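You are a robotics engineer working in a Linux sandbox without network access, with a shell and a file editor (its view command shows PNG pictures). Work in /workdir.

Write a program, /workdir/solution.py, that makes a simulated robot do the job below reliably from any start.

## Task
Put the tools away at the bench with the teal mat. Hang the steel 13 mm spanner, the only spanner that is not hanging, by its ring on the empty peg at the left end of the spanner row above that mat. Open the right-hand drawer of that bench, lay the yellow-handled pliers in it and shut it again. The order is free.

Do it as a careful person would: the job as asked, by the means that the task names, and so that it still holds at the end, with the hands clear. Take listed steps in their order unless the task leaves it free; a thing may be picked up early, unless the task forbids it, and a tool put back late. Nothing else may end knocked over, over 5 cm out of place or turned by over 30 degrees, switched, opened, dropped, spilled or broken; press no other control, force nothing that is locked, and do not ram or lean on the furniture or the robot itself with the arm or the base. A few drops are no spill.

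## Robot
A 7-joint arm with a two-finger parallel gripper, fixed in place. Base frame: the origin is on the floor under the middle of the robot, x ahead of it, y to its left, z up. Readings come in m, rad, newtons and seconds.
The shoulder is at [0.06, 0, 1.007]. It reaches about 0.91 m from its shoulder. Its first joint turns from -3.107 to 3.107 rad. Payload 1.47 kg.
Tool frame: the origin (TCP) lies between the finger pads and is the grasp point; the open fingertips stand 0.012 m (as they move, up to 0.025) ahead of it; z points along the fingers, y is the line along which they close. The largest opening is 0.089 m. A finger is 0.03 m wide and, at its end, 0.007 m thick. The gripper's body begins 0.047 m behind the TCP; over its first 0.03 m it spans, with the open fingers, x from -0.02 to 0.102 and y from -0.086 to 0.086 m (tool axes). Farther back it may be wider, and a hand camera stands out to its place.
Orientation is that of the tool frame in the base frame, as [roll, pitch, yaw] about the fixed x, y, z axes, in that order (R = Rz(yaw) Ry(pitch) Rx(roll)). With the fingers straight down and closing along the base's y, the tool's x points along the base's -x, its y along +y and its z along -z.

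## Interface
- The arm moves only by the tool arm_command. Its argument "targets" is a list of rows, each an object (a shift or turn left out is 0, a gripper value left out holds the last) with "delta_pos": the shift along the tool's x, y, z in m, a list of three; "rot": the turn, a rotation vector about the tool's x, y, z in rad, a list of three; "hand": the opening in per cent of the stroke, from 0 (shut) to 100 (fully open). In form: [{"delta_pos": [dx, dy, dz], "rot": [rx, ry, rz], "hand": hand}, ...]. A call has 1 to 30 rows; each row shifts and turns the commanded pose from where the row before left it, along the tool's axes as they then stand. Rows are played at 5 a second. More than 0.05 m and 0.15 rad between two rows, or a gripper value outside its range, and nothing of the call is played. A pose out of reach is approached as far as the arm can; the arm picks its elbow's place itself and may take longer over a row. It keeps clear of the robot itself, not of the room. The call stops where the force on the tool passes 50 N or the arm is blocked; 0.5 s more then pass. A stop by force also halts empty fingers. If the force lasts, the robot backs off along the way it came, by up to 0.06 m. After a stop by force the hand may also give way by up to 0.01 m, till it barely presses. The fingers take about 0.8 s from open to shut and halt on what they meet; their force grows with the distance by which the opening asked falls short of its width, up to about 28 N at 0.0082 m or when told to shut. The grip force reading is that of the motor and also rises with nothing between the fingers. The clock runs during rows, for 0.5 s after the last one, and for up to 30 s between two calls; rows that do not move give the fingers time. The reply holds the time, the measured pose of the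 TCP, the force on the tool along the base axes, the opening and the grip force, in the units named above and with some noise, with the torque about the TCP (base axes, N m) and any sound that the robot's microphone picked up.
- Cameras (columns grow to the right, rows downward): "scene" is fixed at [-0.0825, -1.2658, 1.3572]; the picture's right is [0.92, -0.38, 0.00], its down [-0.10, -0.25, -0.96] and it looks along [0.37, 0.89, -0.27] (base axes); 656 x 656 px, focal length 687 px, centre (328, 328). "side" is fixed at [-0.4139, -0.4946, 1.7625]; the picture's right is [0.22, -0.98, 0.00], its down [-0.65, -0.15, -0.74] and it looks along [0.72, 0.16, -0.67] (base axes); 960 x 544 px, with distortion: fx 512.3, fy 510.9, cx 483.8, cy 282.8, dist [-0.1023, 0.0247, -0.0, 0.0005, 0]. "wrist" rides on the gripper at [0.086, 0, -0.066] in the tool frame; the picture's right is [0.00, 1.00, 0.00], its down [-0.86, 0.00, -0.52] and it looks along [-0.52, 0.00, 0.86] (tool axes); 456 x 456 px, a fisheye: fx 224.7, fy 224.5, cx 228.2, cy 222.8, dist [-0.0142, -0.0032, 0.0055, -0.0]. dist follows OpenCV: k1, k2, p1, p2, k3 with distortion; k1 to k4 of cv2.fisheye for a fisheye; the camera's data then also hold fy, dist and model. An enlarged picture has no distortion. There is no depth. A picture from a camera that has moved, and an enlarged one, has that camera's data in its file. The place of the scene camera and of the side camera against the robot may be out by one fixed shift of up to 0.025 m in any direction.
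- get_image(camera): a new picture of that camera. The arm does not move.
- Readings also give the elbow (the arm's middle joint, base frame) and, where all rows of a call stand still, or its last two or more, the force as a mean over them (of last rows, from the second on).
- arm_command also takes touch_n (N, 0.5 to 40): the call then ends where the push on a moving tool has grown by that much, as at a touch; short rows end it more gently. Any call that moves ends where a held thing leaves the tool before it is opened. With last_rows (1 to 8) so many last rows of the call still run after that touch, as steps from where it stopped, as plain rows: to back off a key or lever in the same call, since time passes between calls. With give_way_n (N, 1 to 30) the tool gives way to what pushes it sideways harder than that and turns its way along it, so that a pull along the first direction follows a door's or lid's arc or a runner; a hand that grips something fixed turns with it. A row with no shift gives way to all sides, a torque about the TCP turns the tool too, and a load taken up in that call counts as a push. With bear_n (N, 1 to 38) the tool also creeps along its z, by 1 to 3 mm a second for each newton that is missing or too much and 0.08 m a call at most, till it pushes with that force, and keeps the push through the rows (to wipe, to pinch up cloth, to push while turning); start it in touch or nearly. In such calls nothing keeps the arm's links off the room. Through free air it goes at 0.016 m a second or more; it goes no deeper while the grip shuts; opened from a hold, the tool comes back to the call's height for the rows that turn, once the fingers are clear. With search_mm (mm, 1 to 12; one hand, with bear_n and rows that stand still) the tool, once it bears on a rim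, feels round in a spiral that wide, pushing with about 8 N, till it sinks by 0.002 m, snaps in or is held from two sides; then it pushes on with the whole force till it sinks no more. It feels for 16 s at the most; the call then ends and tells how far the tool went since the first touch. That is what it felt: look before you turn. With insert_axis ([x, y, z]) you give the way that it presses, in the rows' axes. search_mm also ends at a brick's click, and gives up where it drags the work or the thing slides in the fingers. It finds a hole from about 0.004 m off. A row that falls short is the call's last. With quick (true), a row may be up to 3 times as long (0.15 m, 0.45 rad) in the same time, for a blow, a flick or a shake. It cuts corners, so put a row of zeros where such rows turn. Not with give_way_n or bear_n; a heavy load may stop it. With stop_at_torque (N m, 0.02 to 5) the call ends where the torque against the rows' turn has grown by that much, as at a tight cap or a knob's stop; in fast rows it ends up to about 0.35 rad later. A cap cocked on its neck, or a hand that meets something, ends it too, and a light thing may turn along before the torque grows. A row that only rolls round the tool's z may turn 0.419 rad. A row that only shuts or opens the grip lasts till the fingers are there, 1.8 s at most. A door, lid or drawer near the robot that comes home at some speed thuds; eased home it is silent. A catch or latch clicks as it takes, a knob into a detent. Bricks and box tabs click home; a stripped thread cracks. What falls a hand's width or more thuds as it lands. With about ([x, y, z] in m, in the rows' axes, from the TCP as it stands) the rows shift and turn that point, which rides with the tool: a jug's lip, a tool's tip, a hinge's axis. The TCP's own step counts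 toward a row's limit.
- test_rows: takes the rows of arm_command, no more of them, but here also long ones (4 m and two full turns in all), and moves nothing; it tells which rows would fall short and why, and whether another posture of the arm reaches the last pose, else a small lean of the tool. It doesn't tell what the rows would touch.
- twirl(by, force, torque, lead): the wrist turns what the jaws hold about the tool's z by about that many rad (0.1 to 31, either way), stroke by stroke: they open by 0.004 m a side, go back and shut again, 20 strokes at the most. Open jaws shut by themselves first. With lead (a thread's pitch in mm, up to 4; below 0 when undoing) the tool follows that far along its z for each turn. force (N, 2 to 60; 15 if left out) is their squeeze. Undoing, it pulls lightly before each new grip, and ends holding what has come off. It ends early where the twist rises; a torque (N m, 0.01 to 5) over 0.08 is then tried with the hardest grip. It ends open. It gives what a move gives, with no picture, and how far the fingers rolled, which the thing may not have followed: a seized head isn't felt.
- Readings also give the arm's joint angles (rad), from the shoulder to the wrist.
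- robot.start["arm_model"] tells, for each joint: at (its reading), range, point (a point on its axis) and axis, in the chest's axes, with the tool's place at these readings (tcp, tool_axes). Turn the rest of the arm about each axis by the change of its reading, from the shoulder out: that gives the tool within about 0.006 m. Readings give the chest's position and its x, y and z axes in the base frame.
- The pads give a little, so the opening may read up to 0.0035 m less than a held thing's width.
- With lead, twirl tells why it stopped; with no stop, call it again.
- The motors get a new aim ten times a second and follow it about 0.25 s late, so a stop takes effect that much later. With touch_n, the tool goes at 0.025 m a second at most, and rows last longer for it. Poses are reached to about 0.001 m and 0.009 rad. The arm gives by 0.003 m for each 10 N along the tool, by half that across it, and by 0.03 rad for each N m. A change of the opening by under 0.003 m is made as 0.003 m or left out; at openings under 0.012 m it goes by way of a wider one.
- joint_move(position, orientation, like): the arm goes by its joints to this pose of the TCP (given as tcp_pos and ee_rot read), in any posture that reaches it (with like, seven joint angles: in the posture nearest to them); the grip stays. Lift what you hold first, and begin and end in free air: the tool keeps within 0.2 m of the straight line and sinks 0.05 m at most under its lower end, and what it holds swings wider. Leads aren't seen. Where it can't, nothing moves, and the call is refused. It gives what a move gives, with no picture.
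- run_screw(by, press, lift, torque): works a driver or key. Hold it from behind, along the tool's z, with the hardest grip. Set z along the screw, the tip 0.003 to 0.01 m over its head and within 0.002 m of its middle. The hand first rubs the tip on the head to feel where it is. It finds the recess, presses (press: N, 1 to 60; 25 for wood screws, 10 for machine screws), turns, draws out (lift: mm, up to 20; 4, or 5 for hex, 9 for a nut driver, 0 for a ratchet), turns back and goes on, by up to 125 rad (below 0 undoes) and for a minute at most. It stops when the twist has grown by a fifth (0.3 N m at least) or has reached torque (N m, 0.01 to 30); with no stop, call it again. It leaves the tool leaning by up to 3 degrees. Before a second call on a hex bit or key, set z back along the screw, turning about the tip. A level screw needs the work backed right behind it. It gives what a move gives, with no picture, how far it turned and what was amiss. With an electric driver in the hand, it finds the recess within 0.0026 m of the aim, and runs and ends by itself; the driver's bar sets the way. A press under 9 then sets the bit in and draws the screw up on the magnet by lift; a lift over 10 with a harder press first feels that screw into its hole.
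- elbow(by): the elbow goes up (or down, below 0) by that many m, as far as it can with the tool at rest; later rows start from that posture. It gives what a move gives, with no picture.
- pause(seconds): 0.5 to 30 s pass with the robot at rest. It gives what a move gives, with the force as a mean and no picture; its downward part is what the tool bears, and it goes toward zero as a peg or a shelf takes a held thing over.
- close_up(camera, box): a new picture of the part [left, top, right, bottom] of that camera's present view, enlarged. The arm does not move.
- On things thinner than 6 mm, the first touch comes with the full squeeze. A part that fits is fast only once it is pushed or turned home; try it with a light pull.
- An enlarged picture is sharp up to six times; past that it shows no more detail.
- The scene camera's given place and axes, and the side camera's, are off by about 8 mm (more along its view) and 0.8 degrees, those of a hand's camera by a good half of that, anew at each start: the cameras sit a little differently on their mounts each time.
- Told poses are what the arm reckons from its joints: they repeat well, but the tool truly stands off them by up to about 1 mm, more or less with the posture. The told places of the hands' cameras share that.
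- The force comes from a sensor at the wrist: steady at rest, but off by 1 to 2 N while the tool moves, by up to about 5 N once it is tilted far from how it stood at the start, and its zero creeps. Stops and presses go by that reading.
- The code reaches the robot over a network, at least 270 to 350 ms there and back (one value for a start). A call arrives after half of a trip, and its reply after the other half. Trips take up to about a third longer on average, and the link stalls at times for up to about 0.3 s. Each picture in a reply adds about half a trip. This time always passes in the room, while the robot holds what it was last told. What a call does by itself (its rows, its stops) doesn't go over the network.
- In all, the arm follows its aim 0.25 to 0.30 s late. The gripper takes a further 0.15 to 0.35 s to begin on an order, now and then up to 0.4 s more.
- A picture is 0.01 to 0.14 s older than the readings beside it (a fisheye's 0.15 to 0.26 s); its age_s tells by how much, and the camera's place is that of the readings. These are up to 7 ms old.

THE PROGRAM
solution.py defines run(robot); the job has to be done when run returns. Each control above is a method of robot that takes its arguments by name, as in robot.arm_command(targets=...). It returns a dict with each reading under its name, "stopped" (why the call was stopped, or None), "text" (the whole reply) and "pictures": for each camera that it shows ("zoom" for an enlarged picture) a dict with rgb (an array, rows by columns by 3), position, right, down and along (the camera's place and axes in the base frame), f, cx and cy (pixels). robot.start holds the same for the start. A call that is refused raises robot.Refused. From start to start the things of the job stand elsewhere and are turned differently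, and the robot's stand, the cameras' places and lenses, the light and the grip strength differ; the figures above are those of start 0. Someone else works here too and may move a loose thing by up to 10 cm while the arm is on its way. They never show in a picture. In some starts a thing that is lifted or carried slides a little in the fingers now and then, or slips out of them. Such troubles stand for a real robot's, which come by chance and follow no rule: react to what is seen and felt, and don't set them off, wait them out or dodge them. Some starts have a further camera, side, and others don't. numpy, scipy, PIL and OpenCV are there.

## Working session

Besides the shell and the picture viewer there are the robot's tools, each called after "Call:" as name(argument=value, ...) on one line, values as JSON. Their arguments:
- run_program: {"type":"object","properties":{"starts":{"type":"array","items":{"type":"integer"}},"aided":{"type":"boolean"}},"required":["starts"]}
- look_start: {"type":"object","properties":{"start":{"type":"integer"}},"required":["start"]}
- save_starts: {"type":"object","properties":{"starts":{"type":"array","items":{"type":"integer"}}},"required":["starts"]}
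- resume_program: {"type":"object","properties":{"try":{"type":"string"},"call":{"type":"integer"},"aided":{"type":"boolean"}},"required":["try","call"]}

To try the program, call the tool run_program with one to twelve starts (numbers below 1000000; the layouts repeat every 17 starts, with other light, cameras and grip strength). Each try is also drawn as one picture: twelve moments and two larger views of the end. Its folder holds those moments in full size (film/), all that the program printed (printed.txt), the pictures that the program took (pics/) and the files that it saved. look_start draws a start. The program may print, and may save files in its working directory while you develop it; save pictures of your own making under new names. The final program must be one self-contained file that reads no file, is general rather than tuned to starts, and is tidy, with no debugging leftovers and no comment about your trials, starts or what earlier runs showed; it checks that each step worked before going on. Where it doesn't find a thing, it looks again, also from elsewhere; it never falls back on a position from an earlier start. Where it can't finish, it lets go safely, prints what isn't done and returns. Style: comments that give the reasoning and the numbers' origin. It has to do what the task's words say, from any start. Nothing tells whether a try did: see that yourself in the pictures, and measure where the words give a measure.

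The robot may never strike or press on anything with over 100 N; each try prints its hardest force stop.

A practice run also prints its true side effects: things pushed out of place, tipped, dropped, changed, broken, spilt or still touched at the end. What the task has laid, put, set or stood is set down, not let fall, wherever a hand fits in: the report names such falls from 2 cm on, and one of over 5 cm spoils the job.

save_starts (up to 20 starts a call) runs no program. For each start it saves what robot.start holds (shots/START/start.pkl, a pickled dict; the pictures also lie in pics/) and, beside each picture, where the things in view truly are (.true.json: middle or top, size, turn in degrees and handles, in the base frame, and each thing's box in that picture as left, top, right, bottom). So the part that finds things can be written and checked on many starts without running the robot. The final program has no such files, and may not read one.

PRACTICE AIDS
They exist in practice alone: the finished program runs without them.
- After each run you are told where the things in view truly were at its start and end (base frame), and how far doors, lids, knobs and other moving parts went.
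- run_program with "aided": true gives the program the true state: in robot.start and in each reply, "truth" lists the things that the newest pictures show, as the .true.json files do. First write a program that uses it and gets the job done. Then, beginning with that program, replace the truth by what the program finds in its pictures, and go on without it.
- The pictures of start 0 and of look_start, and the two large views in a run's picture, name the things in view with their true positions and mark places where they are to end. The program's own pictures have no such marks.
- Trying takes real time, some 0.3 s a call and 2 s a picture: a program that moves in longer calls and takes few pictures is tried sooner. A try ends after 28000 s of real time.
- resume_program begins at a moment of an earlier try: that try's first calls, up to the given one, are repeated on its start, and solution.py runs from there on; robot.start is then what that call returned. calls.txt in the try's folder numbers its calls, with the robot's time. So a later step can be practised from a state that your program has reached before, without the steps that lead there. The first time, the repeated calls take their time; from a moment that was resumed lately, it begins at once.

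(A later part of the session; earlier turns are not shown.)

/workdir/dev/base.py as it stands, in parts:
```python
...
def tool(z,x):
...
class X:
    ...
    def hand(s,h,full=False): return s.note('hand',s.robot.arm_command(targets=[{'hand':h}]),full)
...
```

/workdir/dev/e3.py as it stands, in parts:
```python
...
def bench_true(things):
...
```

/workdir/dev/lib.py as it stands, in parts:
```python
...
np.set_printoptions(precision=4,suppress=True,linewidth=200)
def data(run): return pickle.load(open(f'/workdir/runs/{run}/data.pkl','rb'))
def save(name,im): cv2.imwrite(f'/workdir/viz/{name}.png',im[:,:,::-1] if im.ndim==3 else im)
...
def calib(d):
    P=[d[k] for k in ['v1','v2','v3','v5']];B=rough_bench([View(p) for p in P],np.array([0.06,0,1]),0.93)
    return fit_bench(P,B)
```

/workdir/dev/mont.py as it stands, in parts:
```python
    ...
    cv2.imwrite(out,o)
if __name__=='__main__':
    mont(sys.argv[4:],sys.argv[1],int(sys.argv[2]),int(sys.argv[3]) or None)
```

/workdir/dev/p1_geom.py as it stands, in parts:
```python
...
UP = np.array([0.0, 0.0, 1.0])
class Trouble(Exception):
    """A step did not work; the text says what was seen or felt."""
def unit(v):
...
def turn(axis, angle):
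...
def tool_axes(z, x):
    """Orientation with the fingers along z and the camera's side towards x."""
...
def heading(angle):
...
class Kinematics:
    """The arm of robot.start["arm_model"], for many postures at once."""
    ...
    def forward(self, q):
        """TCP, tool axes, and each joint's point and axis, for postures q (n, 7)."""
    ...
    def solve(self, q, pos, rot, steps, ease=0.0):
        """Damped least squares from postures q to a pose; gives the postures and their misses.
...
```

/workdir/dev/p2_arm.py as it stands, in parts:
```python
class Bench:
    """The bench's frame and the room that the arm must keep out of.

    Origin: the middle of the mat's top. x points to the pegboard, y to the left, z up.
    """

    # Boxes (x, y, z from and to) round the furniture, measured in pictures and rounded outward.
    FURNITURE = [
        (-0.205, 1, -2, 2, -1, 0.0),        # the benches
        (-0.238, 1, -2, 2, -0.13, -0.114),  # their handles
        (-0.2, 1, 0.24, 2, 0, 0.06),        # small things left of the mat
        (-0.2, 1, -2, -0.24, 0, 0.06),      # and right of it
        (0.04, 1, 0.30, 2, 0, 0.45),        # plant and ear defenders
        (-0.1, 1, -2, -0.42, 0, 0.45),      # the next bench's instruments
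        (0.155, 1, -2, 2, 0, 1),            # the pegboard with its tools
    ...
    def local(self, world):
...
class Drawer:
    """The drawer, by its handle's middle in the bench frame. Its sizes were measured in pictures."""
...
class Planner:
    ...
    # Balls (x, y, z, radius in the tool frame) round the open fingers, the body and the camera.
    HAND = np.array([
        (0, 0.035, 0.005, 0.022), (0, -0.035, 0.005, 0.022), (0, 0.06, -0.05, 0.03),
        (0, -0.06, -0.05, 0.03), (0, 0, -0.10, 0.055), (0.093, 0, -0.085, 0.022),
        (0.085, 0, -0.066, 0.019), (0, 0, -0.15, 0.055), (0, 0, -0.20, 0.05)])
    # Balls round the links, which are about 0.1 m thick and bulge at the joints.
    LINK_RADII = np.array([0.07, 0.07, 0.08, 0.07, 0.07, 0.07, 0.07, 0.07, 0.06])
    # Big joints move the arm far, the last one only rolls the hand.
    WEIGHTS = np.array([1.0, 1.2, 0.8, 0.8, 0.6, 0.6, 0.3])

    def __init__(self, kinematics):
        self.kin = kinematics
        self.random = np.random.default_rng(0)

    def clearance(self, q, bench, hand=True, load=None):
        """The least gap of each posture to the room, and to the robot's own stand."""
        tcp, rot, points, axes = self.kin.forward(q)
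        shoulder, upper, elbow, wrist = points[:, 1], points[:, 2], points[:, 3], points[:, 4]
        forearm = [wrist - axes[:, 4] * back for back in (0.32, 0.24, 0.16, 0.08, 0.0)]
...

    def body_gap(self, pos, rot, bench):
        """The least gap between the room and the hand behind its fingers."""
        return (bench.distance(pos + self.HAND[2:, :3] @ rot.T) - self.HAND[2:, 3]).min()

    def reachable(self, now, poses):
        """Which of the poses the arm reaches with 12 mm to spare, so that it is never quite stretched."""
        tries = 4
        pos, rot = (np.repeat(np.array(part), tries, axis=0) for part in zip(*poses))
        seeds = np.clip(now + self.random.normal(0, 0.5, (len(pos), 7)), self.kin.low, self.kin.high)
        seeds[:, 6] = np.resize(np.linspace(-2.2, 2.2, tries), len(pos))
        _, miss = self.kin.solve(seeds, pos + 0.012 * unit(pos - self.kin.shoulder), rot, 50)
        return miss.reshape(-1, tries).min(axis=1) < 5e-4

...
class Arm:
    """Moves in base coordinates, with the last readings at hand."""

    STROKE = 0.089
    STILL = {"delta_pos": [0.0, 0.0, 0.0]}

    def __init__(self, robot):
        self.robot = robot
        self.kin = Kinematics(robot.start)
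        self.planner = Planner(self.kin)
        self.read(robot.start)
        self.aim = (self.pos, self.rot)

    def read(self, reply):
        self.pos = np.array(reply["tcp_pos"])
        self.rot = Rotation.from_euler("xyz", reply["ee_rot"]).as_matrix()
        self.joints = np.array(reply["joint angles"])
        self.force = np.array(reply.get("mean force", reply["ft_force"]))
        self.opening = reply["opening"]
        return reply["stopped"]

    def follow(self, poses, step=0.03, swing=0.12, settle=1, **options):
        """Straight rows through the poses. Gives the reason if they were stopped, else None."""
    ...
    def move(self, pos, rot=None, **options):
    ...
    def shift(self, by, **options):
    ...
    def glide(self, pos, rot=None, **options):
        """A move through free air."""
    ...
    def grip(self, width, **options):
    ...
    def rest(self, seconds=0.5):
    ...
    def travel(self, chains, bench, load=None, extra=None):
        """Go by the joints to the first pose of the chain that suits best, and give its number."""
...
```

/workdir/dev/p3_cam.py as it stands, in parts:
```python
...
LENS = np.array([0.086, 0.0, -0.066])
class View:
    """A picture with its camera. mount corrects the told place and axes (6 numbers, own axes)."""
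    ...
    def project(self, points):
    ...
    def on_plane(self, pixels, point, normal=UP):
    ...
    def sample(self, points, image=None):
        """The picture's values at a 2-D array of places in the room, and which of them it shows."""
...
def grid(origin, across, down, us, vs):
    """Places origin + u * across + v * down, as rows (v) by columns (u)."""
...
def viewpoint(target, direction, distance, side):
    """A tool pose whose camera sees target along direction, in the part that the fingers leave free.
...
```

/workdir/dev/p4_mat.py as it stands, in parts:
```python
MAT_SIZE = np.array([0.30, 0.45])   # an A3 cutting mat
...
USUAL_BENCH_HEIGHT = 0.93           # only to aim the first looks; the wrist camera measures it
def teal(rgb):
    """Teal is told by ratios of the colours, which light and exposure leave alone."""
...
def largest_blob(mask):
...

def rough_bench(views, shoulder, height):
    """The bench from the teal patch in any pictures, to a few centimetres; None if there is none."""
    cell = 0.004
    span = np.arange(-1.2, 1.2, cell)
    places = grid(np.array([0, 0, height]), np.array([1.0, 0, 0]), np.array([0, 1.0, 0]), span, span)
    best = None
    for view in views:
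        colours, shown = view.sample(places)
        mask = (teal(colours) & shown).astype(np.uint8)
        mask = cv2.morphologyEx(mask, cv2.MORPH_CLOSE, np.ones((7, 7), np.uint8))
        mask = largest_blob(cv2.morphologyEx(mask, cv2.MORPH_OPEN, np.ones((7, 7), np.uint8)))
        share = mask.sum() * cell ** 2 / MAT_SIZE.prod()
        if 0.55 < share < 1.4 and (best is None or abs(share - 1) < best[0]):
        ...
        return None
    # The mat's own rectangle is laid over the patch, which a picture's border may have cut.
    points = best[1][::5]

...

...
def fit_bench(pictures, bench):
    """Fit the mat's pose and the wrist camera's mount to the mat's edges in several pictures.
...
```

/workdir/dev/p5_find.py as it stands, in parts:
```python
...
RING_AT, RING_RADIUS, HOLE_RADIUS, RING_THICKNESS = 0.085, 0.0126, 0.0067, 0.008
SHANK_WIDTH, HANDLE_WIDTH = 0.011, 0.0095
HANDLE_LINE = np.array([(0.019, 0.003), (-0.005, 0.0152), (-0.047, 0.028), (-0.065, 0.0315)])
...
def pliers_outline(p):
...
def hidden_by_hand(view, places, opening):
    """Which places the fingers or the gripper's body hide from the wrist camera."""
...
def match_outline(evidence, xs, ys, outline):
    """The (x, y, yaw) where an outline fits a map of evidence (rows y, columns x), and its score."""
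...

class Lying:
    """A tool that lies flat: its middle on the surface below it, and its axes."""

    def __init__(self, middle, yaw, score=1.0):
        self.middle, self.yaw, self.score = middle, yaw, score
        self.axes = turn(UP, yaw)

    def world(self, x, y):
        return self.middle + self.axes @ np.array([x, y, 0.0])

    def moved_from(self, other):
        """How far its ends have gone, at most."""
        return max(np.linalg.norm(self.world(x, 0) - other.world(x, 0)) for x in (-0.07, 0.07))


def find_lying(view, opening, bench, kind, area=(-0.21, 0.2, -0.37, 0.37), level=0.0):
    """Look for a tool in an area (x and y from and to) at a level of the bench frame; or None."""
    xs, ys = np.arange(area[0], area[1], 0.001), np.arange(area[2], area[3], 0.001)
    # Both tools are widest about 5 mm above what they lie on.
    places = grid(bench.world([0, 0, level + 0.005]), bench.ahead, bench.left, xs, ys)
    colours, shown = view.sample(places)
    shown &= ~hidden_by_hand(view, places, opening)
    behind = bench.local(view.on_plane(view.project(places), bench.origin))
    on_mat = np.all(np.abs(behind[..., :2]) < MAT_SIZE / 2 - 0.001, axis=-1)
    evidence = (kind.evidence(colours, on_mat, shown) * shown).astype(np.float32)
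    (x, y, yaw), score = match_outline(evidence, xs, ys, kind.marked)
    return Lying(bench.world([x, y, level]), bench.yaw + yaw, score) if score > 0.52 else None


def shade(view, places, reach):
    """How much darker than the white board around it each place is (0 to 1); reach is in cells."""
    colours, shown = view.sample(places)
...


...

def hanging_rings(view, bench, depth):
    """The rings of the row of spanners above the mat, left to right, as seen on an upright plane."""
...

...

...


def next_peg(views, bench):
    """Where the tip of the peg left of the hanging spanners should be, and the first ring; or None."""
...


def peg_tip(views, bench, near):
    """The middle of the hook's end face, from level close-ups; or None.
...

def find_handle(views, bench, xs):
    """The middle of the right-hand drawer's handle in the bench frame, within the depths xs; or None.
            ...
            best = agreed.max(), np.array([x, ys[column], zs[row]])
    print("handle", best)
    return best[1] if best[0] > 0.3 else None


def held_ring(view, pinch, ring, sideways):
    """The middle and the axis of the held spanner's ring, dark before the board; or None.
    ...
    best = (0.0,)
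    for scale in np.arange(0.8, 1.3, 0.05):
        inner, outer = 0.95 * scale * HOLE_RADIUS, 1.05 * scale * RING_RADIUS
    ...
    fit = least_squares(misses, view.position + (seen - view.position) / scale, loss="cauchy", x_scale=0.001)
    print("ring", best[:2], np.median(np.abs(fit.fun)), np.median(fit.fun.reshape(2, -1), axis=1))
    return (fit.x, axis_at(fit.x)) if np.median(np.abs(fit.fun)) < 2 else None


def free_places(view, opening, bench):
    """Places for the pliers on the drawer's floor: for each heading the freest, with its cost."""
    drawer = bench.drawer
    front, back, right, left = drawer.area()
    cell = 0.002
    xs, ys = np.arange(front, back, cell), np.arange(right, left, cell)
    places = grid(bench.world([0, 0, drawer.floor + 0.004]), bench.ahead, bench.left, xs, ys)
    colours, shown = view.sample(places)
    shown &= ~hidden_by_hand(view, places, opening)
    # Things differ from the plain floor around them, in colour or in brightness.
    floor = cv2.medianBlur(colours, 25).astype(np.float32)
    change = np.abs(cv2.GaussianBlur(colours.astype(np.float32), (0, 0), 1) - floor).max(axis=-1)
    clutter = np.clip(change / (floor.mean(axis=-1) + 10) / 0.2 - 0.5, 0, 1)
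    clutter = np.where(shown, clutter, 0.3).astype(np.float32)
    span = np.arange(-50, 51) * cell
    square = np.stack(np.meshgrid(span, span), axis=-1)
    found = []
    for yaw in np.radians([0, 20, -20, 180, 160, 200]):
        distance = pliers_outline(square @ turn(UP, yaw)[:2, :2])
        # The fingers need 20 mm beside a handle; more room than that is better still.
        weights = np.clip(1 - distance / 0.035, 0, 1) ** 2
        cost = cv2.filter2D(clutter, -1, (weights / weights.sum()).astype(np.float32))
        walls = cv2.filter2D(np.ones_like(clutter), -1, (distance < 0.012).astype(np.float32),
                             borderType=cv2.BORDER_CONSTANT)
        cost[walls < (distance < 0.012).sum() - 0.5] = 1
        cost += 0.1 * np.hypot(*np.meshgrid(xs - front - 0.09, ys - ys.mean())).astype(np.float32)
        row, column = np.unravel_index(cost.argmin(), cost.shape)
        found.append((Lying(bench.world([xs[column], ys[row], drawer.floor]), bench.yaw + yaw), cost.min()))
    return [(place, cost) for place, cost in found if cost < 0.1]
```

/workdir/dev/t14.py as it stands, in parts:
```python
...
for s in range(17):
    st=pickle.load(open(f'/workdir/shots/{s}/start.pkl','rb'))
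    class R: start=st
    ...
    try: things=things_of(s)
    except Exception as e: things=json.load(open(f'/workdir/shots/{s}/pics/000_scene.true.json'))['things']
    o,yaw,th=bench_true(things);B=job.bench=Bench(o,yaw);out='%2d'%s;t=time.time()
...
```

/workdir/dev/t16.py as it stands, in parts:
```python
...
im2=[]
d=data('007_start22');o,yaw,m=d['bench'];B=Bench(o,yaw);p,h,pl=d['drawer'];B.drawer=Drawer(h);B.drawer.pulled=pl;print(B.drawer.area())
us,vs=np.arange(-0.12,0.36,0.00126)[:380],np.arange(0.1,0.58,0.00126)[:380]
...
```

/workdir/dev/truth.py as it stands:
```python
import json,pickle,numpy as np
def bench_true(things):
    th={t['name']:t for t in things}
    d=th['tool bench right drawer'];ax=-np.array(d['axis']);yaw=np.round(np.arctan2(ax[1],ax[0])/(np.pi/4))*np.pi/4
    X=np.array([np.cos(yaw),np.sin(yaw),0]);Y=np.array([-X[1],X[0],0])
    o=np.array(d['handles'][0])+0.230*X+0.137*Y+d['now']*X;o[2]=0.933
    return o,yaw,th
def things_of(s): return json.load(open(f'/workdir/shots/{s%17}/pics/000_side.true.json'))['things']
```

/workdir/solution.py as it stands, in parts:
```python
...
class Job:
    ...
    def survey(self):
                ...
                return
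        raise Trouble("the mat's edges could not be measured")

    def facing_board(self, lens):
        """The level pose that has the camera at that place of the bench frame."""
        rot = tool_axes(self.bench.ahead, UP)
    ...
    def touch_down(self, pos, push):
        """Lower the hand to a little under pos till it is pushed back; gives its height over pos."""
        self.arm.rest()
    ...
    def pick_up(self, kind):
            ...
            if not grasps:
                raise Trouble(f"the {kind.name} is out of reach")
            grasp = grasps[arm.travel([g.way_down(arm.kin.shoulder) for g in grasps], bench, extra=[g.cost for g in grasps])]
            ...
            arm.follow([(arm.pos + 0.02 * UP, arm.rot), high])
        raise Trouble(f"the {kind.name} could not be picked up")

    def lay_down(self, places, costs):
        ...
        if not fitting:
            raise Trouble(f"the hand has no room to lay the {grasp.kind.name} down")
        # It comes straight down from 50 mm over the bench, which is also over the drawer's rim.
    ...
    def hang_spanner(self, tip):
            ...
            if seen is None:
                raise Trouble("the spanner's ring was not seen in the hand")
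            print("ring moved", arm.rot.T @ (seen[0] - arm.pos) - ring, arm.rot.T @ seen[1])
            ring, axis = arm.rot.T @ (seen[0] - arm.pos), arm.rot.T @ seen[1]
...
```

View /workdir/viz/a.png

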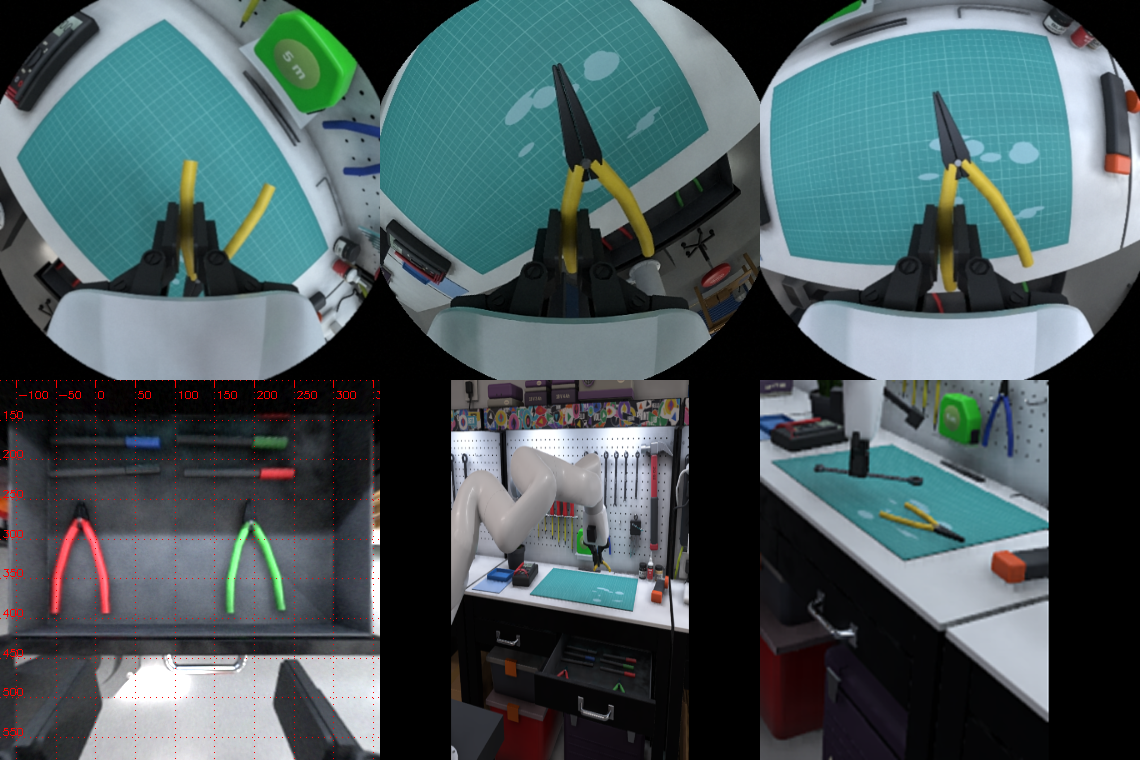

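```bash
cd /workdir/dev; python3 - <<'E'
s=open('p5_find.py').read()
a=s.index("def free_places")
s=s[:a]+'''def free_places(view, opening, bench):
    """Places on the drawer's floor where the pliers would lie on nothing else, with costs."""
    drawer = bench.drawer
    front, back, right, left = drawer.area()
    cell = 0.002
    xs, ys = np.arange(front, back, cell), np.arange(right, left, cell)
    places = grid(bench.world([0, 0, drawer.floor + 0.004]), bench.ahead, bench.left, xs, ys)
    colours, shown = view.sample(places)
    shown &= ~hidden_by_hand(view, places, opening)
    # Things differ from the plain floor around them, in colour or in brightness.
    floor = cv2.medianBlur(colours, 25).astype(np.float32)
    change = np.abs(cv2.GaussianBlur(colours.astype(np.float32), (0, 0), 1) - floor).max(axis=-1)
    clutter = np.clip(change / (floor.mean(axis=-1) + 10) / 0.2 - 0.5, 0, 1)
    clutter = np.where(shown, clutter, 0.3).astype(np.float32)
    # Black things are hard to see in the shade at the back, so the front is preferred.
    off_centre = np.hypot(*np.meshgrid(xs - front - 0.09, (ys - ys.mean()) / 3))
    span = np.arange(-55, 56) * cell
    square = np.stack(np.meshgrid(span, span), axis=-1)
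    found = []
    for yaw in np.radians(np.arange(0, 360, 15)):
        distance = pliers_outline(square @ turn(UP, yaw)[:2, :2])
        # The fingers need 15 mm beside a handle; more room than that is better still.
        weights = np.clip(1 - distance / 0.035, 0, 1) ** 2
        near = cv2.filter2D(clutter, -1, (weights / weights.sum()).astype(np.float32))
        within = cv2.erode(np.ones(clutter.shape, np.uint8), (distance < 0.015).astype(np.uint8),
                           borderType=cv2.BORDER_CONSTANT, borderValue=0)
        cost = 60 * near + 15 * off_centre
        for row, column in 4 * np.argwhere((within > 0)[::4, ::4] & (cost[::4, ::4] < 3)):
            place = Lying(bench.world([xs[column], ys[row], drawer.floor]), bench.yaw + yaw)
            found.append((place, cost[row, column]))
    return found
'''
a=s.index("class Lying");b=s.index("def shade")
s=s[:a]+'''class Lying:
    """A tool that lies flat: its middle on the surface below it, and its axes."""

    def __init__(self, middle, yaw):
        self.middle, self.yaw, self.axes = middle, yaw, turn(UP, yaw)

    def world(self, x, y):
        return self.middle + self.axes @ np.array([x, y, 0.0])

    def moved_from(self, other):
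        """How far its ends have gone, at most."""
        return max(np.linalg.norm(self.world(x, 0) - other.world(x, 0)) for x in (-0.07, 0.07))


def find_lying(view, opening, bench, kind, in_drawer=False):
    """Look for a tool on the bench round the mat, or on the drawer's floor; or None."""
    area, level = (bench.drawer.area(), bench.drawer.floor) if in_drawer else ((-0.22, 0.21, -0.37, 0.37), 0.0)
    xs, ys = np.arange(area[0], area[1], 0.001), np.arange(area[2], area[3], 0.001)
    # Both tools are widest about 5 mm above what they lie on.
    places = grid(bench.world([0, 0, level + 0.005]), bench.ahead, bench.left, xs, ys)
    colours, shown = view.sample(places)
    shown &= ~hidden_by_hand(view, places, opening)
    behind = bench.local(view.on_plane(view.project(places), bench.origin))
    on_mat = np.all(np.abs(behind[..., :2]) < MAT_SIZE / 2 - 0.001, axis=-1)
    evidence = (kind.evidence(colours, on_mat, shown) * shown).astype(np.float32)
    (x, y, yaw), score = match_outline(evidence, xs, ys, kind.marked)
    print("  match", kind.name, np.array([x, y, np.degrees(yaw), score]))  #D
    return Lying(bench.world([x, y, level]), bench.yaw + yaw) if score > kind.least_score else None


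'''+s[b:]
s=s.replace("""    print("handle", best)\n""","""    print("  handle", best)  #D\n""")
s=s.replace("""    print("ring", best[:2], np.median(np.abs(fit.fun)), np.median(fit.fun.reshape(2, -1), axis=1))\n""","""    print("  ring", best[:2], np.median(np.abs(fit.fun)), np.median(fit.fun.reshape(2, -1), axis=1))  #D\n""")
s=s.replace("np.arange(0.8, 1.3, 0.05)","np.arange(0.7, 1.35, 0.05)")
open('p5_find.py','w').write(s)

s=open('p2_arm.py').read()
a=s.index("    def body_gap");b=s.index("    def reachable")
s=s[:a]+'''    def body_gap(self, poses, bench):
        """For each pose, the least gap between the room and the hand behind its fingers."""
        pos, rot = (np.array(part) for part in zip(*poses))
        balls = pos[:, None] + self.HAND[2:, :3] @ rot.transpose(0, 2, 1)
        return (bench.distance(balls) - self.HAND[2:, 3]).min(axis=1)

'''+s[b:]
s=s.replace("pos + 0.012 * unit(pos","pos + self.SPARE_REACH * unit(pos").replace('''"""Which of the poses the arm reaches with 12 mm to spare, so that it is never quite stretched."""''','''"""Which of the poses the arm reaches."""''')
s=s.replace("""0.6, 0.6, 0.3])
""","""0.6, 0.6, 0.3])
    SPARE_REACH = 0.012     # so that the arm is never quite stretched
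""")
open('p2_arm.py','w').write(s)
E
cat > p6_grasp.py <<'E'


# The fingers, as the robot's description gives them, at openings under 0.03 m.
FINGER_REACH, FINGER_WIDTH, FINGER_THICKNESS = 0.025, 0.03, 0.007


class Spanner:
    name, width = "spanner", SHANK_WIDTH
    evidence, marked, outline = map(staticmethod, (steel_evidence, spanner_outline, spanner_outline))
    least_score = 0.52      # other dark, narrow things fit its outline by up to 0.45
    balls = [(x, 0) for x in np.linspace(-0.09, 0.09, 7)]
    # A hold is (x, y, heading of the camera's side, cost). With the ring about 0.1 m out on that
    # side, the camera looks through it.
    holds = [(RING_AT - 0.1, 0, 0, 0.0), (RING_AT - 0.085, 0, 0, 2.0)]
    # A hand that leaned more would come too near the shelf at the peg.
    leans, rolls = (0, 5, -5, 10, -10, 15, -15), (0, -3, 3)


class Pliers:
    name, width = "pliers", HANDLE_WIDTH
    evidence, marked, outline = map(staticmethod, (yellow_evidence, handles_outline, pliers_outline))
    least_score = 0.4       # nothing else here is yellow and forked
    balls = [(0.065, 0), (0.04, 0), (0.015, 0), (-0.02, 0), (-0.055, 0.03), (-0.055, -0.03)]
    # The straight part of either handle, splayed by 17 degrees, with room for a finger inside it.
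    holds = [(-0.024, side * 0.021, end - side * 17, 0.0) for side in (-1, 1) for end in (0, 180)]
    # With more roll, the higher finger would miss the handle's middle.
    leans, rolls = (0, 8, 16, 23, 30), (0, -4, 4, -8, 8)


def standing_height(rot, opening):
    """The TCP's height over a surface that the lowest corner of the fingertips touches."""
    rise = rot[2]
    return (-rise[2] * FINGER_REACH + abs(rise[0]) * FINGER_WIDTH / 2
            + abs(rise[1]) * (opening / 2 + FINGER_THICKNESS))


def way_down(pos, rot, bench, shoulder):
    """From a height at which the camera sees a whole tool, to just over it, to the surface.

    The arm reaches less far at that height, so the way begins nearer to the shoulder.
    """
    over = pos + 0.018 * UP
    high = over - 0.07 * rot[:, 2] + 0.04 * unit((shoulder - over) * (1, 1, 0))
    if over[2] < bench.origin[2]:
        high = np.array([*over[:2], bench.origin[2] + 0.08])
    return [(place, rot) for place in (high, over, pos - 0.004 * UP)]


class Grasp:
    """A pose with the fingertips down on the surface, astride a part of a lying tool.

    To reach far, the hand leans along the part or rolls across it (degrees).
    """

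    GAP = 0.024     # the opening on the way down: 6 mm of play on each side of the part

    def __init__(self, kind, lying, hold, lean, roll):
        self.kind, self.source, self.hold, self.tilts = kind, lying, hold, (lean, roll)
        x, y, side, cost = hold
        self.cost = cost + (abs(lean) / 15) ** 1.5 + (abs(roll) / 4) ** 2
        self.rot = (tool_axes(-UP, heading(lying.yaw + np.radians(side)))
                    @ turn([1, 0, 0], np.radians(roll)) @ turn([0, 1, 0], np.radians(lean)))
        # The pads pinch the part 4 mm above the surface; leaning, they do so with their low corner.
        along, rise = -0.01 * np.clip(lean / 20, -1, 1), self.rot[2]
        self.pinch = np.array([along, 0, (0.004 - standing_height(self.rot, self.GAP) - rise[0] * along) / rise[2]])
        self.pos = lying.world(x, y) + 0.004 * UP - self.rot @ self.pinch
        # The tool's pose in the hand.
        self.middle, self.axes = self.rot.T @ (lying.middle - self.pos), self.rot.T @ lying.axes

    def load(self):
        return np.array([[*(self.middle + self.axes @ (x, y, 0.005)), 0.013] for x, y in self.kind.balls])

    def laying(self, place):
        """The hand's pose when the tool lies at that place."""
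        rot = place.axes @ self.axes.T
        return place.middle - rot @ self.middle, rot
E
python3 - <<'E'
s=open('/workdir/dev/p5_find.py').read()
s=s.replace("SHANK_WIDTH, HANDLE_WIDTH = 0.011, 0.0095","SHANK_WIDTH, HANDLE_WIDTH = 0.0115, 0.0098")
open('/workdir/dev/p5_find.py','w').write(s)
E
cat > p7_job.py <<'E'


class Job:
    """The steps of the job. Each raises Trouble if its own check fails, and can be begun again."""

    def __init__(self, robot):
        self.robot, self.arm = robot, Arm(robot)
        self.bench = self.mount = None
        self.tip = None         # the empty peg's tip
        self.held = None        # the Grasp on the tool that is in the hand
        self.room = None        # free places in the drawer
        self.data = {}  #D

    # ---- Looking

    def look(self):
        return View(self.robot.get_image(camera="wrist")["pictures"]["wrist"], self.mount)

    def close_up(self, place, half):
        """An enlarged wrist picture that reaches half pixels to each side of a place."""
        view = self.look()
        column, row = np.clip(view.project(place), half, len(view.rgb) - half).astype(int).tolist()
        reply = self.robot.close_up(camera="wrist", box=[column - half, row - half, column + half, row + half])
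        return View(reply["pictures"]["zoom"], self.mount)

    def look_at(self, target, direction, distance, sides):
        """Target, direction and the sides that the camera may be on are in the bench frame."""
        axes, target = self.bench.axes, self.bench.world(target)
        self.arm.travel([[viewpoint(target, axes @ direction, distance, axes @ side)] for side in sides], self.bench)
        return self.look()

    def first_views(self):
        """The start's pictures, best placed first; then the hand looks round, high over the furniture."""
        pictures = self.robot.start["pictures"]
        yield from (View(pictures[camera]) for camera in ("wrist", "side", "scene") if camera in pictures)
        arm, shoulder = self.arm, self.arm.kin.shoulder
        pos, rot = arm.aim
        for angle in (0, 0.5, 1.0, 1.5, 1.0, 0.5, 0, -0.5, -1.0):
            arm.glide(shoulder + turn(UP, angle) @ (pos - shoulder), turn(UP, angle) @ rot)
            yield self.look()

    def survey(self):
        """Find the bench by its mat, then measure it and the wrist camera's mount."""
        shoulder = self.arm.kin.shoulder
        guesses = (rough_bench(view, shoulder, USUAL_BENCH_HEIGHT) for view in self.first_views())
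        self.bench = self.bench or next(filter(None, guesses), None)
        if not self.bench:
            raise Trouble("no teal mat was seen")
        # The first look stands back, since a fixed camera may have put the mat 0.1 m wrong.
        view = self.look_at((0, 0, 0), (0.9, 0, -1), 0.4, [(1, 0, 0), (-1, 0, 0)])
        self.bench = rough_bench(view, shoulder, self.bench.origin[2]) or self.bench
        views = [view] + [self.look_at((0, 0, 0), direction, 0.33, sides) for direction, sides in (
            ((0.7, 0, -1), [(-1, 0, 0)]), ((0.45, -0.5, -1), [(0, 1, 0), (0, -1, 0)]),
            ((0.35, 0.45, -1), [(1, 0, 0)]))]
        fit = fit_bench([view.picture for view in views], self.bench)
        if not fit:
            raise Trouble("the mat's edges could not be measured")
        self.bench, self.mount = fit
        self.data["bench"] = self.bench.origin, self.bench.yaw, self.mount  #D

    def facing_board(self, lens):
        """The level pose that has the camera at that place of the bench frame."""
        rot = tool_axes(self.bench.ahead, UP)
        return self.bench.world(lens) - rot @ LENS, rot

    def find_peg(self):
        arm, bench = self.arm, self.bench
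        for back, height in ((-0.08, 0.33), (-0.05, 0.36), (-0.11, 0.30)):
            poses = [self.facing_board((back, y, height)) for y in (-0.07, 0.05)]
            arm.travel([poses], bench)
            first = self.look()
            arm.glide(*poses[1])
            near = next_peg([first, self.look()], bench)
            if near is None:
                continue
            # Three close-ups level with the tip, from so far off that the fingers stay clear of it.
            poses = [self.facing_board(bench.local(near) + (-0.125, y, 0)) for y in (0.06, 0, -0.05)]
            poses.append((poses[-1][0] + bench.axes @ (-0.1, 0, -0.06), poses[-1][1]))
            arm.travel([poses], bench)
            views = []
            for pose in poses[1:]:
                views.append(self.close_up(near, 35))
                arm.glide(*pose)
            tip = peg_tip(views, bench, near)
            if tip is not None:
                print("tip", bench.local(tip), bench.local(near))  #D
                return tip
        raise Trouble("the empty peg was not seen")

    def find_tool(self, kind):
        """Look over the mat, then to its sides, its back and the open drawer for what may have fallen."""
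        for target, slant in (((0, 0, 0), 0.4), ((0, 0.17, 0), 0.5), ((0, -0.17, 0), 0.6), ((0.1, 0, 0), 1.1)):
            view = self.look_at(target, (slant, 0, -1), 0.27, [(1, 0, 0), (0, 1, 0), (0, -1, 0)])
            lying = find_lying(view, self.arm.opening, self.bench, kind)
            if not lying and kind is Pliers:
                lying = self.pliers_in_drawer()
            if lying:
                return lying
        raise Trouble(f"the {kind.name} was not seen")

    # ---- Taking and laying

    def holding(self):
        return self.held is not None and abs(self.arm.opening - self.held.kind.width) < 0.003

    def touch_down(self, pos, push, step):
        """Lower the hand to a little under pos till it is pushed back; gives its height over pos."""
        self.arm.rest()
        self.arm.move(pos - 0.008 * UP, step=step, touch_n=push)
        return self.arm.pos[2] - pos[2]

    def go_over(self, kind, lying, blocked):
        """Bring the hand high over the best grasp on a tool, and give that; None if there is none."""
        arm, bench = self.arm, self.bench
        grasps = [Grasp(kind, lying, hold, lean, roll)
                  for hold in kind.holds for lean in kind.leans for roll in kind.rolls]
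        poses = [(grasp.pos, grasp.rot) for grasp in grasps]
        possible = arm.planner.reachable(arm.joints, poses) & (arm.planner.body_gap(poses, bench) > 0.005)
        for grasp in grasps:
            grasp.cost += 10 * blocked.count(grasp.hold[:2])
        grasps = sorted((grasp for grasp, good in zip(grasps, possible) if good), key=lambda grasp: grasp.cost)[:8]
        if not grasps:
            return None
        ways = [way_down(grasp.pos, grasp.rot, bench, arm.kin.shoulder) for grasp in grasps]
        return grasps[arm.travel(ways, bench, extra=[grasp.cost for grasp in grasps])]

    def pick_up(self, kind):
        """Take a tool. It is looked at again twice on the way, since someone may move it meanwhile."""
        arm, bench = self.arm, self.bench
        lying, blocked = None, []
        for _ in range(10):
            arm.grip(arm.STROKE)
            planned = lying or self.find_tool(kind)
            in_drawer = planned.middle[2] < bench.origin[2] - 0.05
            grasp = self.go_over(kind, planned, blocked)
            if not grasp:
                if in_drawer:
                    break
                lying = self.rake(kind, planned)
                continue
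            print(kind.name, "grasp", grasp.hold, grasp.tilts)  #D
            lying = find_lying(self.look(), arm.opening, bench, kind, in_drawer)
            if not lying or lying.moved_from(planned) > 0.008:
                continue
            grasp = Grasp(kind, lying, grasp.hold, *grasp.tilts)
            high, over, _ = way_down(grasp.pos, grasp.rot, bench, arm.kin.shoulder)
            arm.grip(Grasp.GAP)
            arm.follow([high, over], step=0.02, touch_n=6)
            lying = find_lying(self.look(), arm.opening, bench, kind, in_drawer)
            if lying and lying.moved_from(grasp.source) < 0.005:
                lying = None
                # A stop 3 mm too high means that a finger stands on something.
                if self.touch_down(grasp.pos, 3, 0.0015) > 0.003:
                    blocked.append(grasp.hold[:2])
                    print("blocked")  #D
                elif self.lift(grasp, high):
                    return
            arm.grip(Grasp.GAP)
            arm.follow([(arm.aim[0] + 0.012 * UP, arm.aim[1]), high])
        raise Trouble(f"the {kind.name} could not be picked up")

    def lift(self, grasp, high):
        """Shut the fingers, just clear of the surface, and rise; tells whether the tool came along."""
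        arm = self.arm
        print("touched", arm.pos[2] - grasp.pos[2])  #D
        arm.shift(0.0012 * UP)
        arm.grip(0)
        self.held = grasp
        print("gripped", arm.opening)  #D
        if self.holding() and not arm.shift(0.03 * UP, step=0.008):
            arm.move(*high, step=0.02)
        arm.rest()
        print("lifted", arm.opening, arm.force, arm.joints)  #D
        if not self.holding():
            self.held = None
        return self.holding()

    def rake(self, kind, lying):
        """Draw a tool that lies too far off for a grasp nearer, with the sides of the parted fingers.

        If it is then seen to have been moved before the fingers were down, its new place is given.
        """
        arm, bench, shoulder = self.arm, self.bench, self.arm.kin.shoulder
        inward = unit((shoulder - lying.middle) * (1, 1, 0))
        # A tool that points at the robot is pushed aslant, towards the middle of the mat.
        across = lying.axes[:, 1] * np.sign(np.dot(lying.axes[:, 1], inward + 2 * (bench.origin - lying.middle)))
        pull = unit(inward + 0.7 * across)
        # The fingers come down behind whatever part of the tool lies in their track.
        behind = np.arange(0, 0.12, 0.002)
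        track = grid(np.zeros(3), -pull, np.cross(UP, pull), behind, np.linspace(-0.025, 0.025, 11))
        start = lying.middle - pull * (behind[(kind.outline((track @ lying.axes)[..., :2]) < 0.01).any(axis=0)].max())
        poses = []
        for lean in np.radians([20, 30, 40, 50]):
            rot = tool_axes(-UP, -pull) @ turn([0, 1, 0], lean)
            poses.append((start - rot @ (-FINGER_WIDTH / 2, 0, FINGER_REACH), rot))
        poses = [pose for pose, good in zip(poses, arm.planner.reachable(arm.joints, poses)) if good]
        poses = [pose for pose in poses if bench.distance(pose[0] + 0.05 * UP + 0.02 * pose[1][:, 2]) > 0.02]
        if not poses:
            raise Trouble(f"the {kind.name} is out of reach")
        pos, rot = poses[0]
        # A leaning finger overhangs the tool, so it comes down along its own length.
        way = [(pos - back * rot[:, 2] + 0.003 * UP, rot) for back in (0.09, 0.025, 0.0)]
        arm.travel([way + [(pos + 0.09 * pull, rot)]], bench)
        arm.grip(Grasp.GAP)
        arm.glide(*way[1], step=0.02, touch_n=6)
        seen = find_lying(self.look(), arm.opening, bench, kind)
        if seen and seen.moved_from(lying) < 0.008:
            seen = None
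            if not arm.move(*way[2], step=0.003, touch_n=4):
                arm.shift(0.09 * pull, step=0.005, touch_n=15)
                arm.shift(-0.006 * pull)
            print("raked", lying.middle, np.degrees(np.arccos(-rot[2, 2])), arm.force)  #D
        arm.shift(-0.03 * rot[:, 2] + 0.015 * UP, step=0.01)
        arm.shift(-0.04 * rot[:, 2] + 0.03 * UP)
        return seen

    def lay_down(self, places):
        """Set the held tool down at the best of the (place, cost) pairs that leave the hand room."""
        arm, bench, grasp = self.arm, self.bench, self.held
        poses = [grasp.laying(place) for place, _ in places]
        gaps = arm.planner.body_gap(poses, bench)
        costs = np.array([cost for _, cost in places]) + 80 * np.maximum(0.025 - gaps, 0)
        # The best place for each eighth of a turn, so that the wrist has a choice.
        choices = {}
        for k in np.argsort(costs):
            if gaps[k] > 0.005:
                choices.setdefault(int(places[k][0].yaw // (np.pi / 4)) % 8, k)
        if not choices:
            raise Trouble(f"the hand has no room to lay the {grasp.kind.name} down")
        choices = list(choices.values())
        # It comes straight down from 70 mm over the bench, where even a tilted tool clears the edge.
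        ways = [[(poses[k][0] + (bench.origin[2] + 0.07 - places[k][0].middle[2]) * UP, poses[k][1]), poses[k]]
                for k in choices]
        high, (pos, _) = ways[arm.travel(ways, bench, grasp.load(), [costs[k] for k in choices])]
        if pos[2] + 0.07 < high[0][2] - 0.001:
            arm.glide(pos + 0.07 * UP, step=0.02)
        # A tool that has tilted in the fingers lands on one end; a firmer push turns it flat.
        for push in (5, 12, 20):
            height = self.touch_down(pos, push, 0.003)
            print("laid", bench.local(pos), height, arm.force, arm.opening)  #D
            if height < 0.003 or not self.holding():
                break
        landed = self.holding() and height < 0.012
        if landed:
            arm.grip(Grasp.GAP)
            self.held = None
        arm.move(arm.aim[0] + 0.02 * UP, step=0.008)
        arm.move(*high)
        if not landed:
            raise Trouble(f"the {grasp.kind.name} did not come to lie flat")

    def let_go(self):
        """After trouble: put a tool that is still held back where it lay, and open the hand."""
        self.arm.rest()
        if self.holding():
            source = self.held.source
            self.lay_down([(Lying(source.middle + self.bench.axes @ (x, y, 0), source.yaw), 50 * np.hypot(x, y))
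                           for x, y in ((0, 0), (-0.03, 0), (0, 0.03), (0, -0.03))])
        self.held = None

    # ---- The spanner

    # Places of the ring's middle (inward and up from the peg's tip) with its axis's tilt in degrees.
    # The hook slopes down from its tip, 8 mm in and 9 mm down, to a level shank 40 mm long. Tilted
    # by 20 degrees, the 8 mm thick ring has 2 mm of play all along that way, and the camera still
    # passes under the shelf's front board.
    SIGHTING = [(-0.06, -0.04, 20), (-0.022, 0.0, 20)]
    THREADING = [(-0.009, 0.0025, 20), (-0.002, 0.0, 20), (0.0085, -0.0078, 20), (0.028, -0.0087, 0)]

    def ring_pose(self, ring, axis, inward, up, tilt):
        """The hand's pose that puts the ring (its middle and axis in the tool frame) at such a place."""
        through = turn(self.bench.left, np.radians(tilt)) @ self.bench.ahead
        rot = tool_axes(through, UP) @ tool_axes(axis, (1, 0, 0)).T
        return self.tip + inward * self.bench.ahead + up * UP - rot @ ring, rot

    def sight_ring(self, ring):
        """Measure the ring in the hand, where the spanner may have slid or tilted."""
        arm = self.arm
        expected = arm.pos + arm.rot @ ring
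        view = self.close_up(expected, 60)
        self.data.setdefault("rings", []).append((view.picture, arm.pos, arm.rot, self.held.pinch, ring))  #D
        seen = held_ring(view, arm.pos + arm.rot @ self.held.pinch, expected, arm.rot[:, 1])
        if seen is None:
            raise Trouble("the spanner's ring was not seen in the hand")
        print("ring moved", arm.rot.T @ (seen[0] - arm.pos) - ring, arm.rot.T @ seen[1])  #D
        ring, axis = arm.rot.T @ (seen[0] - arm.pos), arm.rot.T @ seen[1]
        poses = [self.ring_pose(ring, axis, *place) for place in self.THREADING]
        if arm.planner.body_gap(poses, self.bench).min() < -0.008:
            raise Trouble("the spanner has slid so far that the hand would meet the shelf")
        return ring, axis

    def thread(self, poses):
        """Pass the ring over the hook and lower it; tells whether the hook then carries it."""
        arm = self.arm
        arm.glide(*poses[0], step=0.01)
        passed = 1
        while passed < len(poses) and not arm.move(*poses[passed], step=0.002, swing=0.04, touch_n=5):
            passed += 1
        print("threaded", passed, arm.force)  #D
        if not self.holding():
            raise Trouble("the spanner slipped out at the peg")
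        # From the bend on, the hook is through the ring. Centred, it has 4.6 mm to sink.
        level = arm.pos[2]  #D
        if passed >= len(poses) - 1 and arm.shift(-0.011 * UP, step=0.001, touch_n=2.5):
            print("lowered", level - arm.pos[2])  #D
            return True
        # A ring that cannot be drawn back the way it came is caught on the hook.
        return bool(arm.follow(poses[passed - 1::-1], step=0.003, swing=0.05, touch_n=12))

    def hang(self):
        arm, bench, grasp = self.arm, self.bench, self.held
        ring, axis = grasp.middle + grasp.axes @ (RING_AT, 0, RING_THICKNESS / 2), -grasp.axes[:, 2]
        way = self.SIGHTING + self.THREADING + [(-0.03, -0.014, 0)]
        arm.travel([[self.ring_pose(ring, axis, *place) for place in way]], bench, grasp.load())
        try:
            ring, axis = self.sight_ring(ring)
            for _ in range(3):
                arm.glide(*self.ring_pose(ring, axis, *self.SIGHTING[1]), step=0.02)
                ring, axis = self.sight_ring(ring)
                if self.thread([self.ring_pose(ring, axis, *place) for place in self.THREADING]):
                    arm.grip(Grasp.GAP + 0.004)
                    self.held = None
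                    return
            raise Trouble("the ring did not go over the peg")
        finally:
            # Straight back, then down and out from under the shelf.
            back = arm.aim[0] - 0.05 * bench.ahead
            arm.follow([(back, arm.aim[1]), (back + bench.axes @ (-0.04, 0, -0.04), arm.aim[1])], step=0.012)

    def spanner_hangs(self):
        """Whether the row of hanging spanners is seen to have a ring on the peg."""
        arm, bench = self.arm, self.bench
        x, y, z = bench.local(self.tip)
        arm.grip(arm.STROKE)
        for aside in (-0.05, 0.0):
            arm.travel([[self.facing_board((-0.08, y + aside, 0.33))]], bench)
            rings = hanging_rings(self.look(), bench, x + 0.028)
            if any(np.linalg.norm(bench.local(ring)[1:] - (y, z - 0.014)) < 0.012 for ring in rings):
                return True
        return False

    def stow_spanner(self):
        # A spanner that slipped out at the peg may have stayed on it.
        if self.tip is not None and self.spanner_hangs():
            return
        self.tip = self.find_peg()
        self.pick_up(Spanner)
        self.hang()
        if not self.spanner_hangs():
            raise Trouble("the spanner was not seen on the peg")

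    # ---- The drawer and the pliers

    # Far enough for the hand to pass the bench's edge, and well short of the runners' end.
    OPEN_BY = 0.225

    def find_drawer(self):
        """See where the handle is; the first time, that is where it is with the drawer shut."""
        arm, bench, drawer = self.arm, self.bench, self.bench.drawer
        # A handle stands some 30 mm before the bench's edge, 0.12 m under its top.
        x, y, z = drawer.handle() if drawer else (-0.23, -0.11, -0.12)
        arm.grip(arm.STROKE)
        for distance, depth in ((0.2, 0.02), (0.24, 0.12)):
            views = [self.look_at((x + Drawer.STANDOFF, y, z), (np.cos(slope), 0, -np.sin(slope)), distance,
                                  [(0, 0, 1), (0, 1, 0), (0, -1, 0)]) for slope in (0.65, 0.25)]
            self.data.setdefault("handle", []).append([view.picture for view in views])  #D
            handle = find_handle(views, bench, np.arange(x - depth, x + depth, 0.001))
            if handle is not None:
                bench.drawer = drawer or Drawer(handle)
                bench.drawer.pulled = bench.drawer.home[0] - handle[0]
                return
        raise Trouble("the drawer's handle was not seen")

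    def slide_drawer(self, to):
        """Move the drawer by its handle till it is out by so much; 0 eases and presses it home."""
        arm, bench, drawer = self.arm, self.bench, self.bench.drawer
        handle, by = bench.world(drawer.handle()), (drawer.pulled - to) * bench.ahead
        ways, costs = [], []
        # Sloping down, the upper finger hooks behind the bar and the wrist keeps clear of the robot.
        for slope, cost in ((38, 0.0), (30, 0.5), (45, 0.5)):
            for side in (-1, 1):
                rot = tool_axes(turn(bench.left, np.radians(slope)) @ bench.ahead, side * bench.left)
                # Any deeper, and the upper finger would touch the drawer's front.
                pos, back = handle - 0.012 * rot[:, 2], -0.055 * rot[:, 2]
                ways.append([(place, rot) for place in (pos + back, pos, pos + by, pos + by + back)])
                costs.append(cost)
        gap = Drawer.BAR + 0.016
        arm.grip(gap)
        way = ways[arm.travel(ways, bench, extra=costs)]
        arm.move(*way[1], step=0.01, touch_n=5)
        # Giving way lets the fingers centre the hand on the bar.
        arm.grip(0, give_way_n=3)

        def on_bar():
            return abs(arm.opening - Drawer.BAR) < 0.003

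        start = arm.pos
        print("handle", arm.opening, arm.force, (arm.pos - way[1][0]) @ bench.axes)  #D
        if on_bar():
            # Slowly, so that nothing in the drawer slides or rolls.
            arm.shift(by if to else by - min(drawer.pulled, 0.012) * bench.ahead, step=0.01)
            print("slid", arm.force)  #D
            for push in () if to else (12, 25, 38):
                arm.move(start + by + 0.008 * bench.ahead, step=0.0015, touch_n=push)
                print("home", push, np.dot(arm.pos - start - by, bench.ahead), arm.force)  #D
                if np.dot(arm.pos - start - by, bench.ahead) > -0.001:
                    break
        drawer.pulled += np.dot(start - arm.pos, bench.ahead)
        kept_hold = on_bar()
        arm.grip(gap)
        arm.shift(-0.055 * arm.rot[:, 2], step=0.015)
        if not kept_hold or abs(drawer.pulled - to) > 0.01:
            self.find_drawer()
            raise Trouble(f"the drawer stands {drawer.pulled:.3f} m out instead of {to:.3f}")

    def look_in_drawer(self):
        front, _, right, left = self.bench.drawer.area()
        self.arm.grip(self.arm.STROKE)
        return self.look_at((front + 0.1, (right + left) / 2, self.bench.drawer.floor), (0.2, 0, -1), 0.27,
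                            [(1, 0, 0), (-1, 0, 0), (0, 1, 0), (0, -1, 0)])

    def pliers_in_drawer(self):
        view = self.look_in_drawer()
        return find_lying(view, self.arm.opening, self.bench, Pliers, in_drawer=True)

    def stow_pliers(self):
        if not self.bench.drawer:
            self.find_drawer()
        if self.bench.drawer.pulled < self.OPEN_BY - 0.02:
            self.slide_drawer(self.OPEN_BY)
        if not self.room:
            view = self.look_in_drawer()
            self.data["drawer"] = view.picture, self.bench.drawer.home, self.bench.drawer.pulled  #D
            self.room = free_places(view, self.arm.opening, self.bench)
        if not self.room:
            raise Trouble("no free place was seen in the drawer")
        self.pick_up(Pliers)
        self.lay_down(self.room)
        if not self.pliers_in_drawer():
            raise Trouble("the pliers were not seen lying in the drawer")

    def shut_drawer(self):
        drawer = self.bench.drawer
        # The handle is seen to about 1 mm.
        if drawer and drawer.pulled > 0.003:
            self.slide_drawer(0.0)
            self.find_drawer()
            if drawer.pulled > 0.003:
                raise Trouble(f"the drawer stands {drawer.pulled:.3f} m out")


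def attempt(job, step, tries):
    """Try a step till it works. Gives None, or else the last trouble."""
    trouble = None
    for _ in range(tries):
        try:
            job.let_go()
            step()
            return None
        except (Trouble, job.robot.Refused) as error:
            trouble = error
            print(f"{step.__name__.replace('_', ' ')}: {trouble}")
    return trouble


def run(robot):
    import pickle  #D
    np.set_printoptions(precision=4, suppress=True, linewidth=200, legacy="1.25")  #D
    log = open("log.txt", "w")  #D
    global print  #D
    shown = print  #D
    print = lambda *a: (shown(*a, file=log, flush=True), ":" in str(a[0]) and shown(*a))  #D
    job = Job(robot)
    trouble = attempt(job, job.survey, 3)
    if trouble:
        print(f"Not done: the whole job, since {trouble}.")
        return
    steps = (("hanging the spanner", job.stow_spanner), ("laying the pliers in the drawer", job.stow_pliers),
             ("shutting the drawer", job.shut_drawer), ("setting down what the hand holds", job.let_go))
    undone = [(name, trouble) for name, step in steps if (trouble := attempt(job, step, 4))]
    for name, trouble in undone:
        print(f"Not done: {name}, since {trouble}.")
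    if not undone:
        print("Done: the spanner hangs on its peg and the pliers lie in the shut drawer.")
    pickle.dump(job.data, open("data.pkl", "wb"))  #D
E
python3 - <<'E'
s=open('/workdir/dev/p4_mat.py').read()
a=s.index("def rough_bench");b=s.index("    # The mat's own rectangle")
s=s[:a]+'''def rough_bench(view, shoulder, height):
    """The bench from the teal patch in any picture, to a few centimetres; None if there is none."""
    cell = 0.004
    span = np.arange(-1.2, 1.2, cell)
    places = grid(np.array([0, 0, height]), np.array([1.0, 0, 0]), np.array([0, 1.0, 0]), span, span)
    colours, shown = view.sample(places)
    mask = (teal(colours) & shown).astype(np.uint8)
    mask = cv2.morphologyEx(mask, cv2.MORPH_CLOSE, np.ones((7, 7), np.uint8))
    mask = largest_blob(cv2.morphologyEx(mask, cv2.MORPH_OPEN, np.ones((7, 7), np.uint8)))
    if not 0.55 < mask.sum() * cell ** 2 / MAT_SIZE.prod() < 1.4:
        return None
'''+s[b:].replace("points = best[1][::5]","points = places[mask][::5, :2]")
open('/workdir/dev/p4_mat.py','w').write(s)
s=open('/workdir/dev/lib.py').read().replace("rough_bench([View(p) for p in P],","rough_bench(View(P[0]),");open('/workdir/dev/lib.py','w').write(s)
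E
cat > dry.py <<'E'
# kinematic dry run with perfect vision: planner feasibility and clearances
import lib,sys,builtins
from lib import *
G=lib.__dict__
dd=data('007_start22');o_,yaw_,m_=dd['bench'];B0=Bench(o_,yaw_);p_,h_,pl_=dd['drawer'];B0.drawer=Drawer(h_);B0.drawer.pulled=pl_
ROOM=[(B0.local(p.middle),p.yaw-B0.yaw,c) for p,c in free_places(View(p_,m_),0.089,B0)]
class Refused(Exception): pass
class Fake:
    Refused=Refused
    def __init__(s,start):
        s.start=start;s.kin=Kinematics(start);s.q=np.array(start['joint angles']);s.op=0.089;s.pos,s.rot=s.fk();s.worst=[];s.travel=0;s.job=None;s.hi=0
    def fk(s):
        t,r=s.kin.forward(s.q[None])[:2];return t[0],r[0]
    def reply(s,stopped=None):
        t,r=s.fk();return {'tcp_pos':t,'ee_rot':Rotation.from_matrix(r).as_euler('xyz'),'joint angles':s.q.copy(),'ft_force':[0,0,0],'opening':s.op,'stopped':stopped}
    def note(s,kind):
        j=s.job
        if j.bench is None: return
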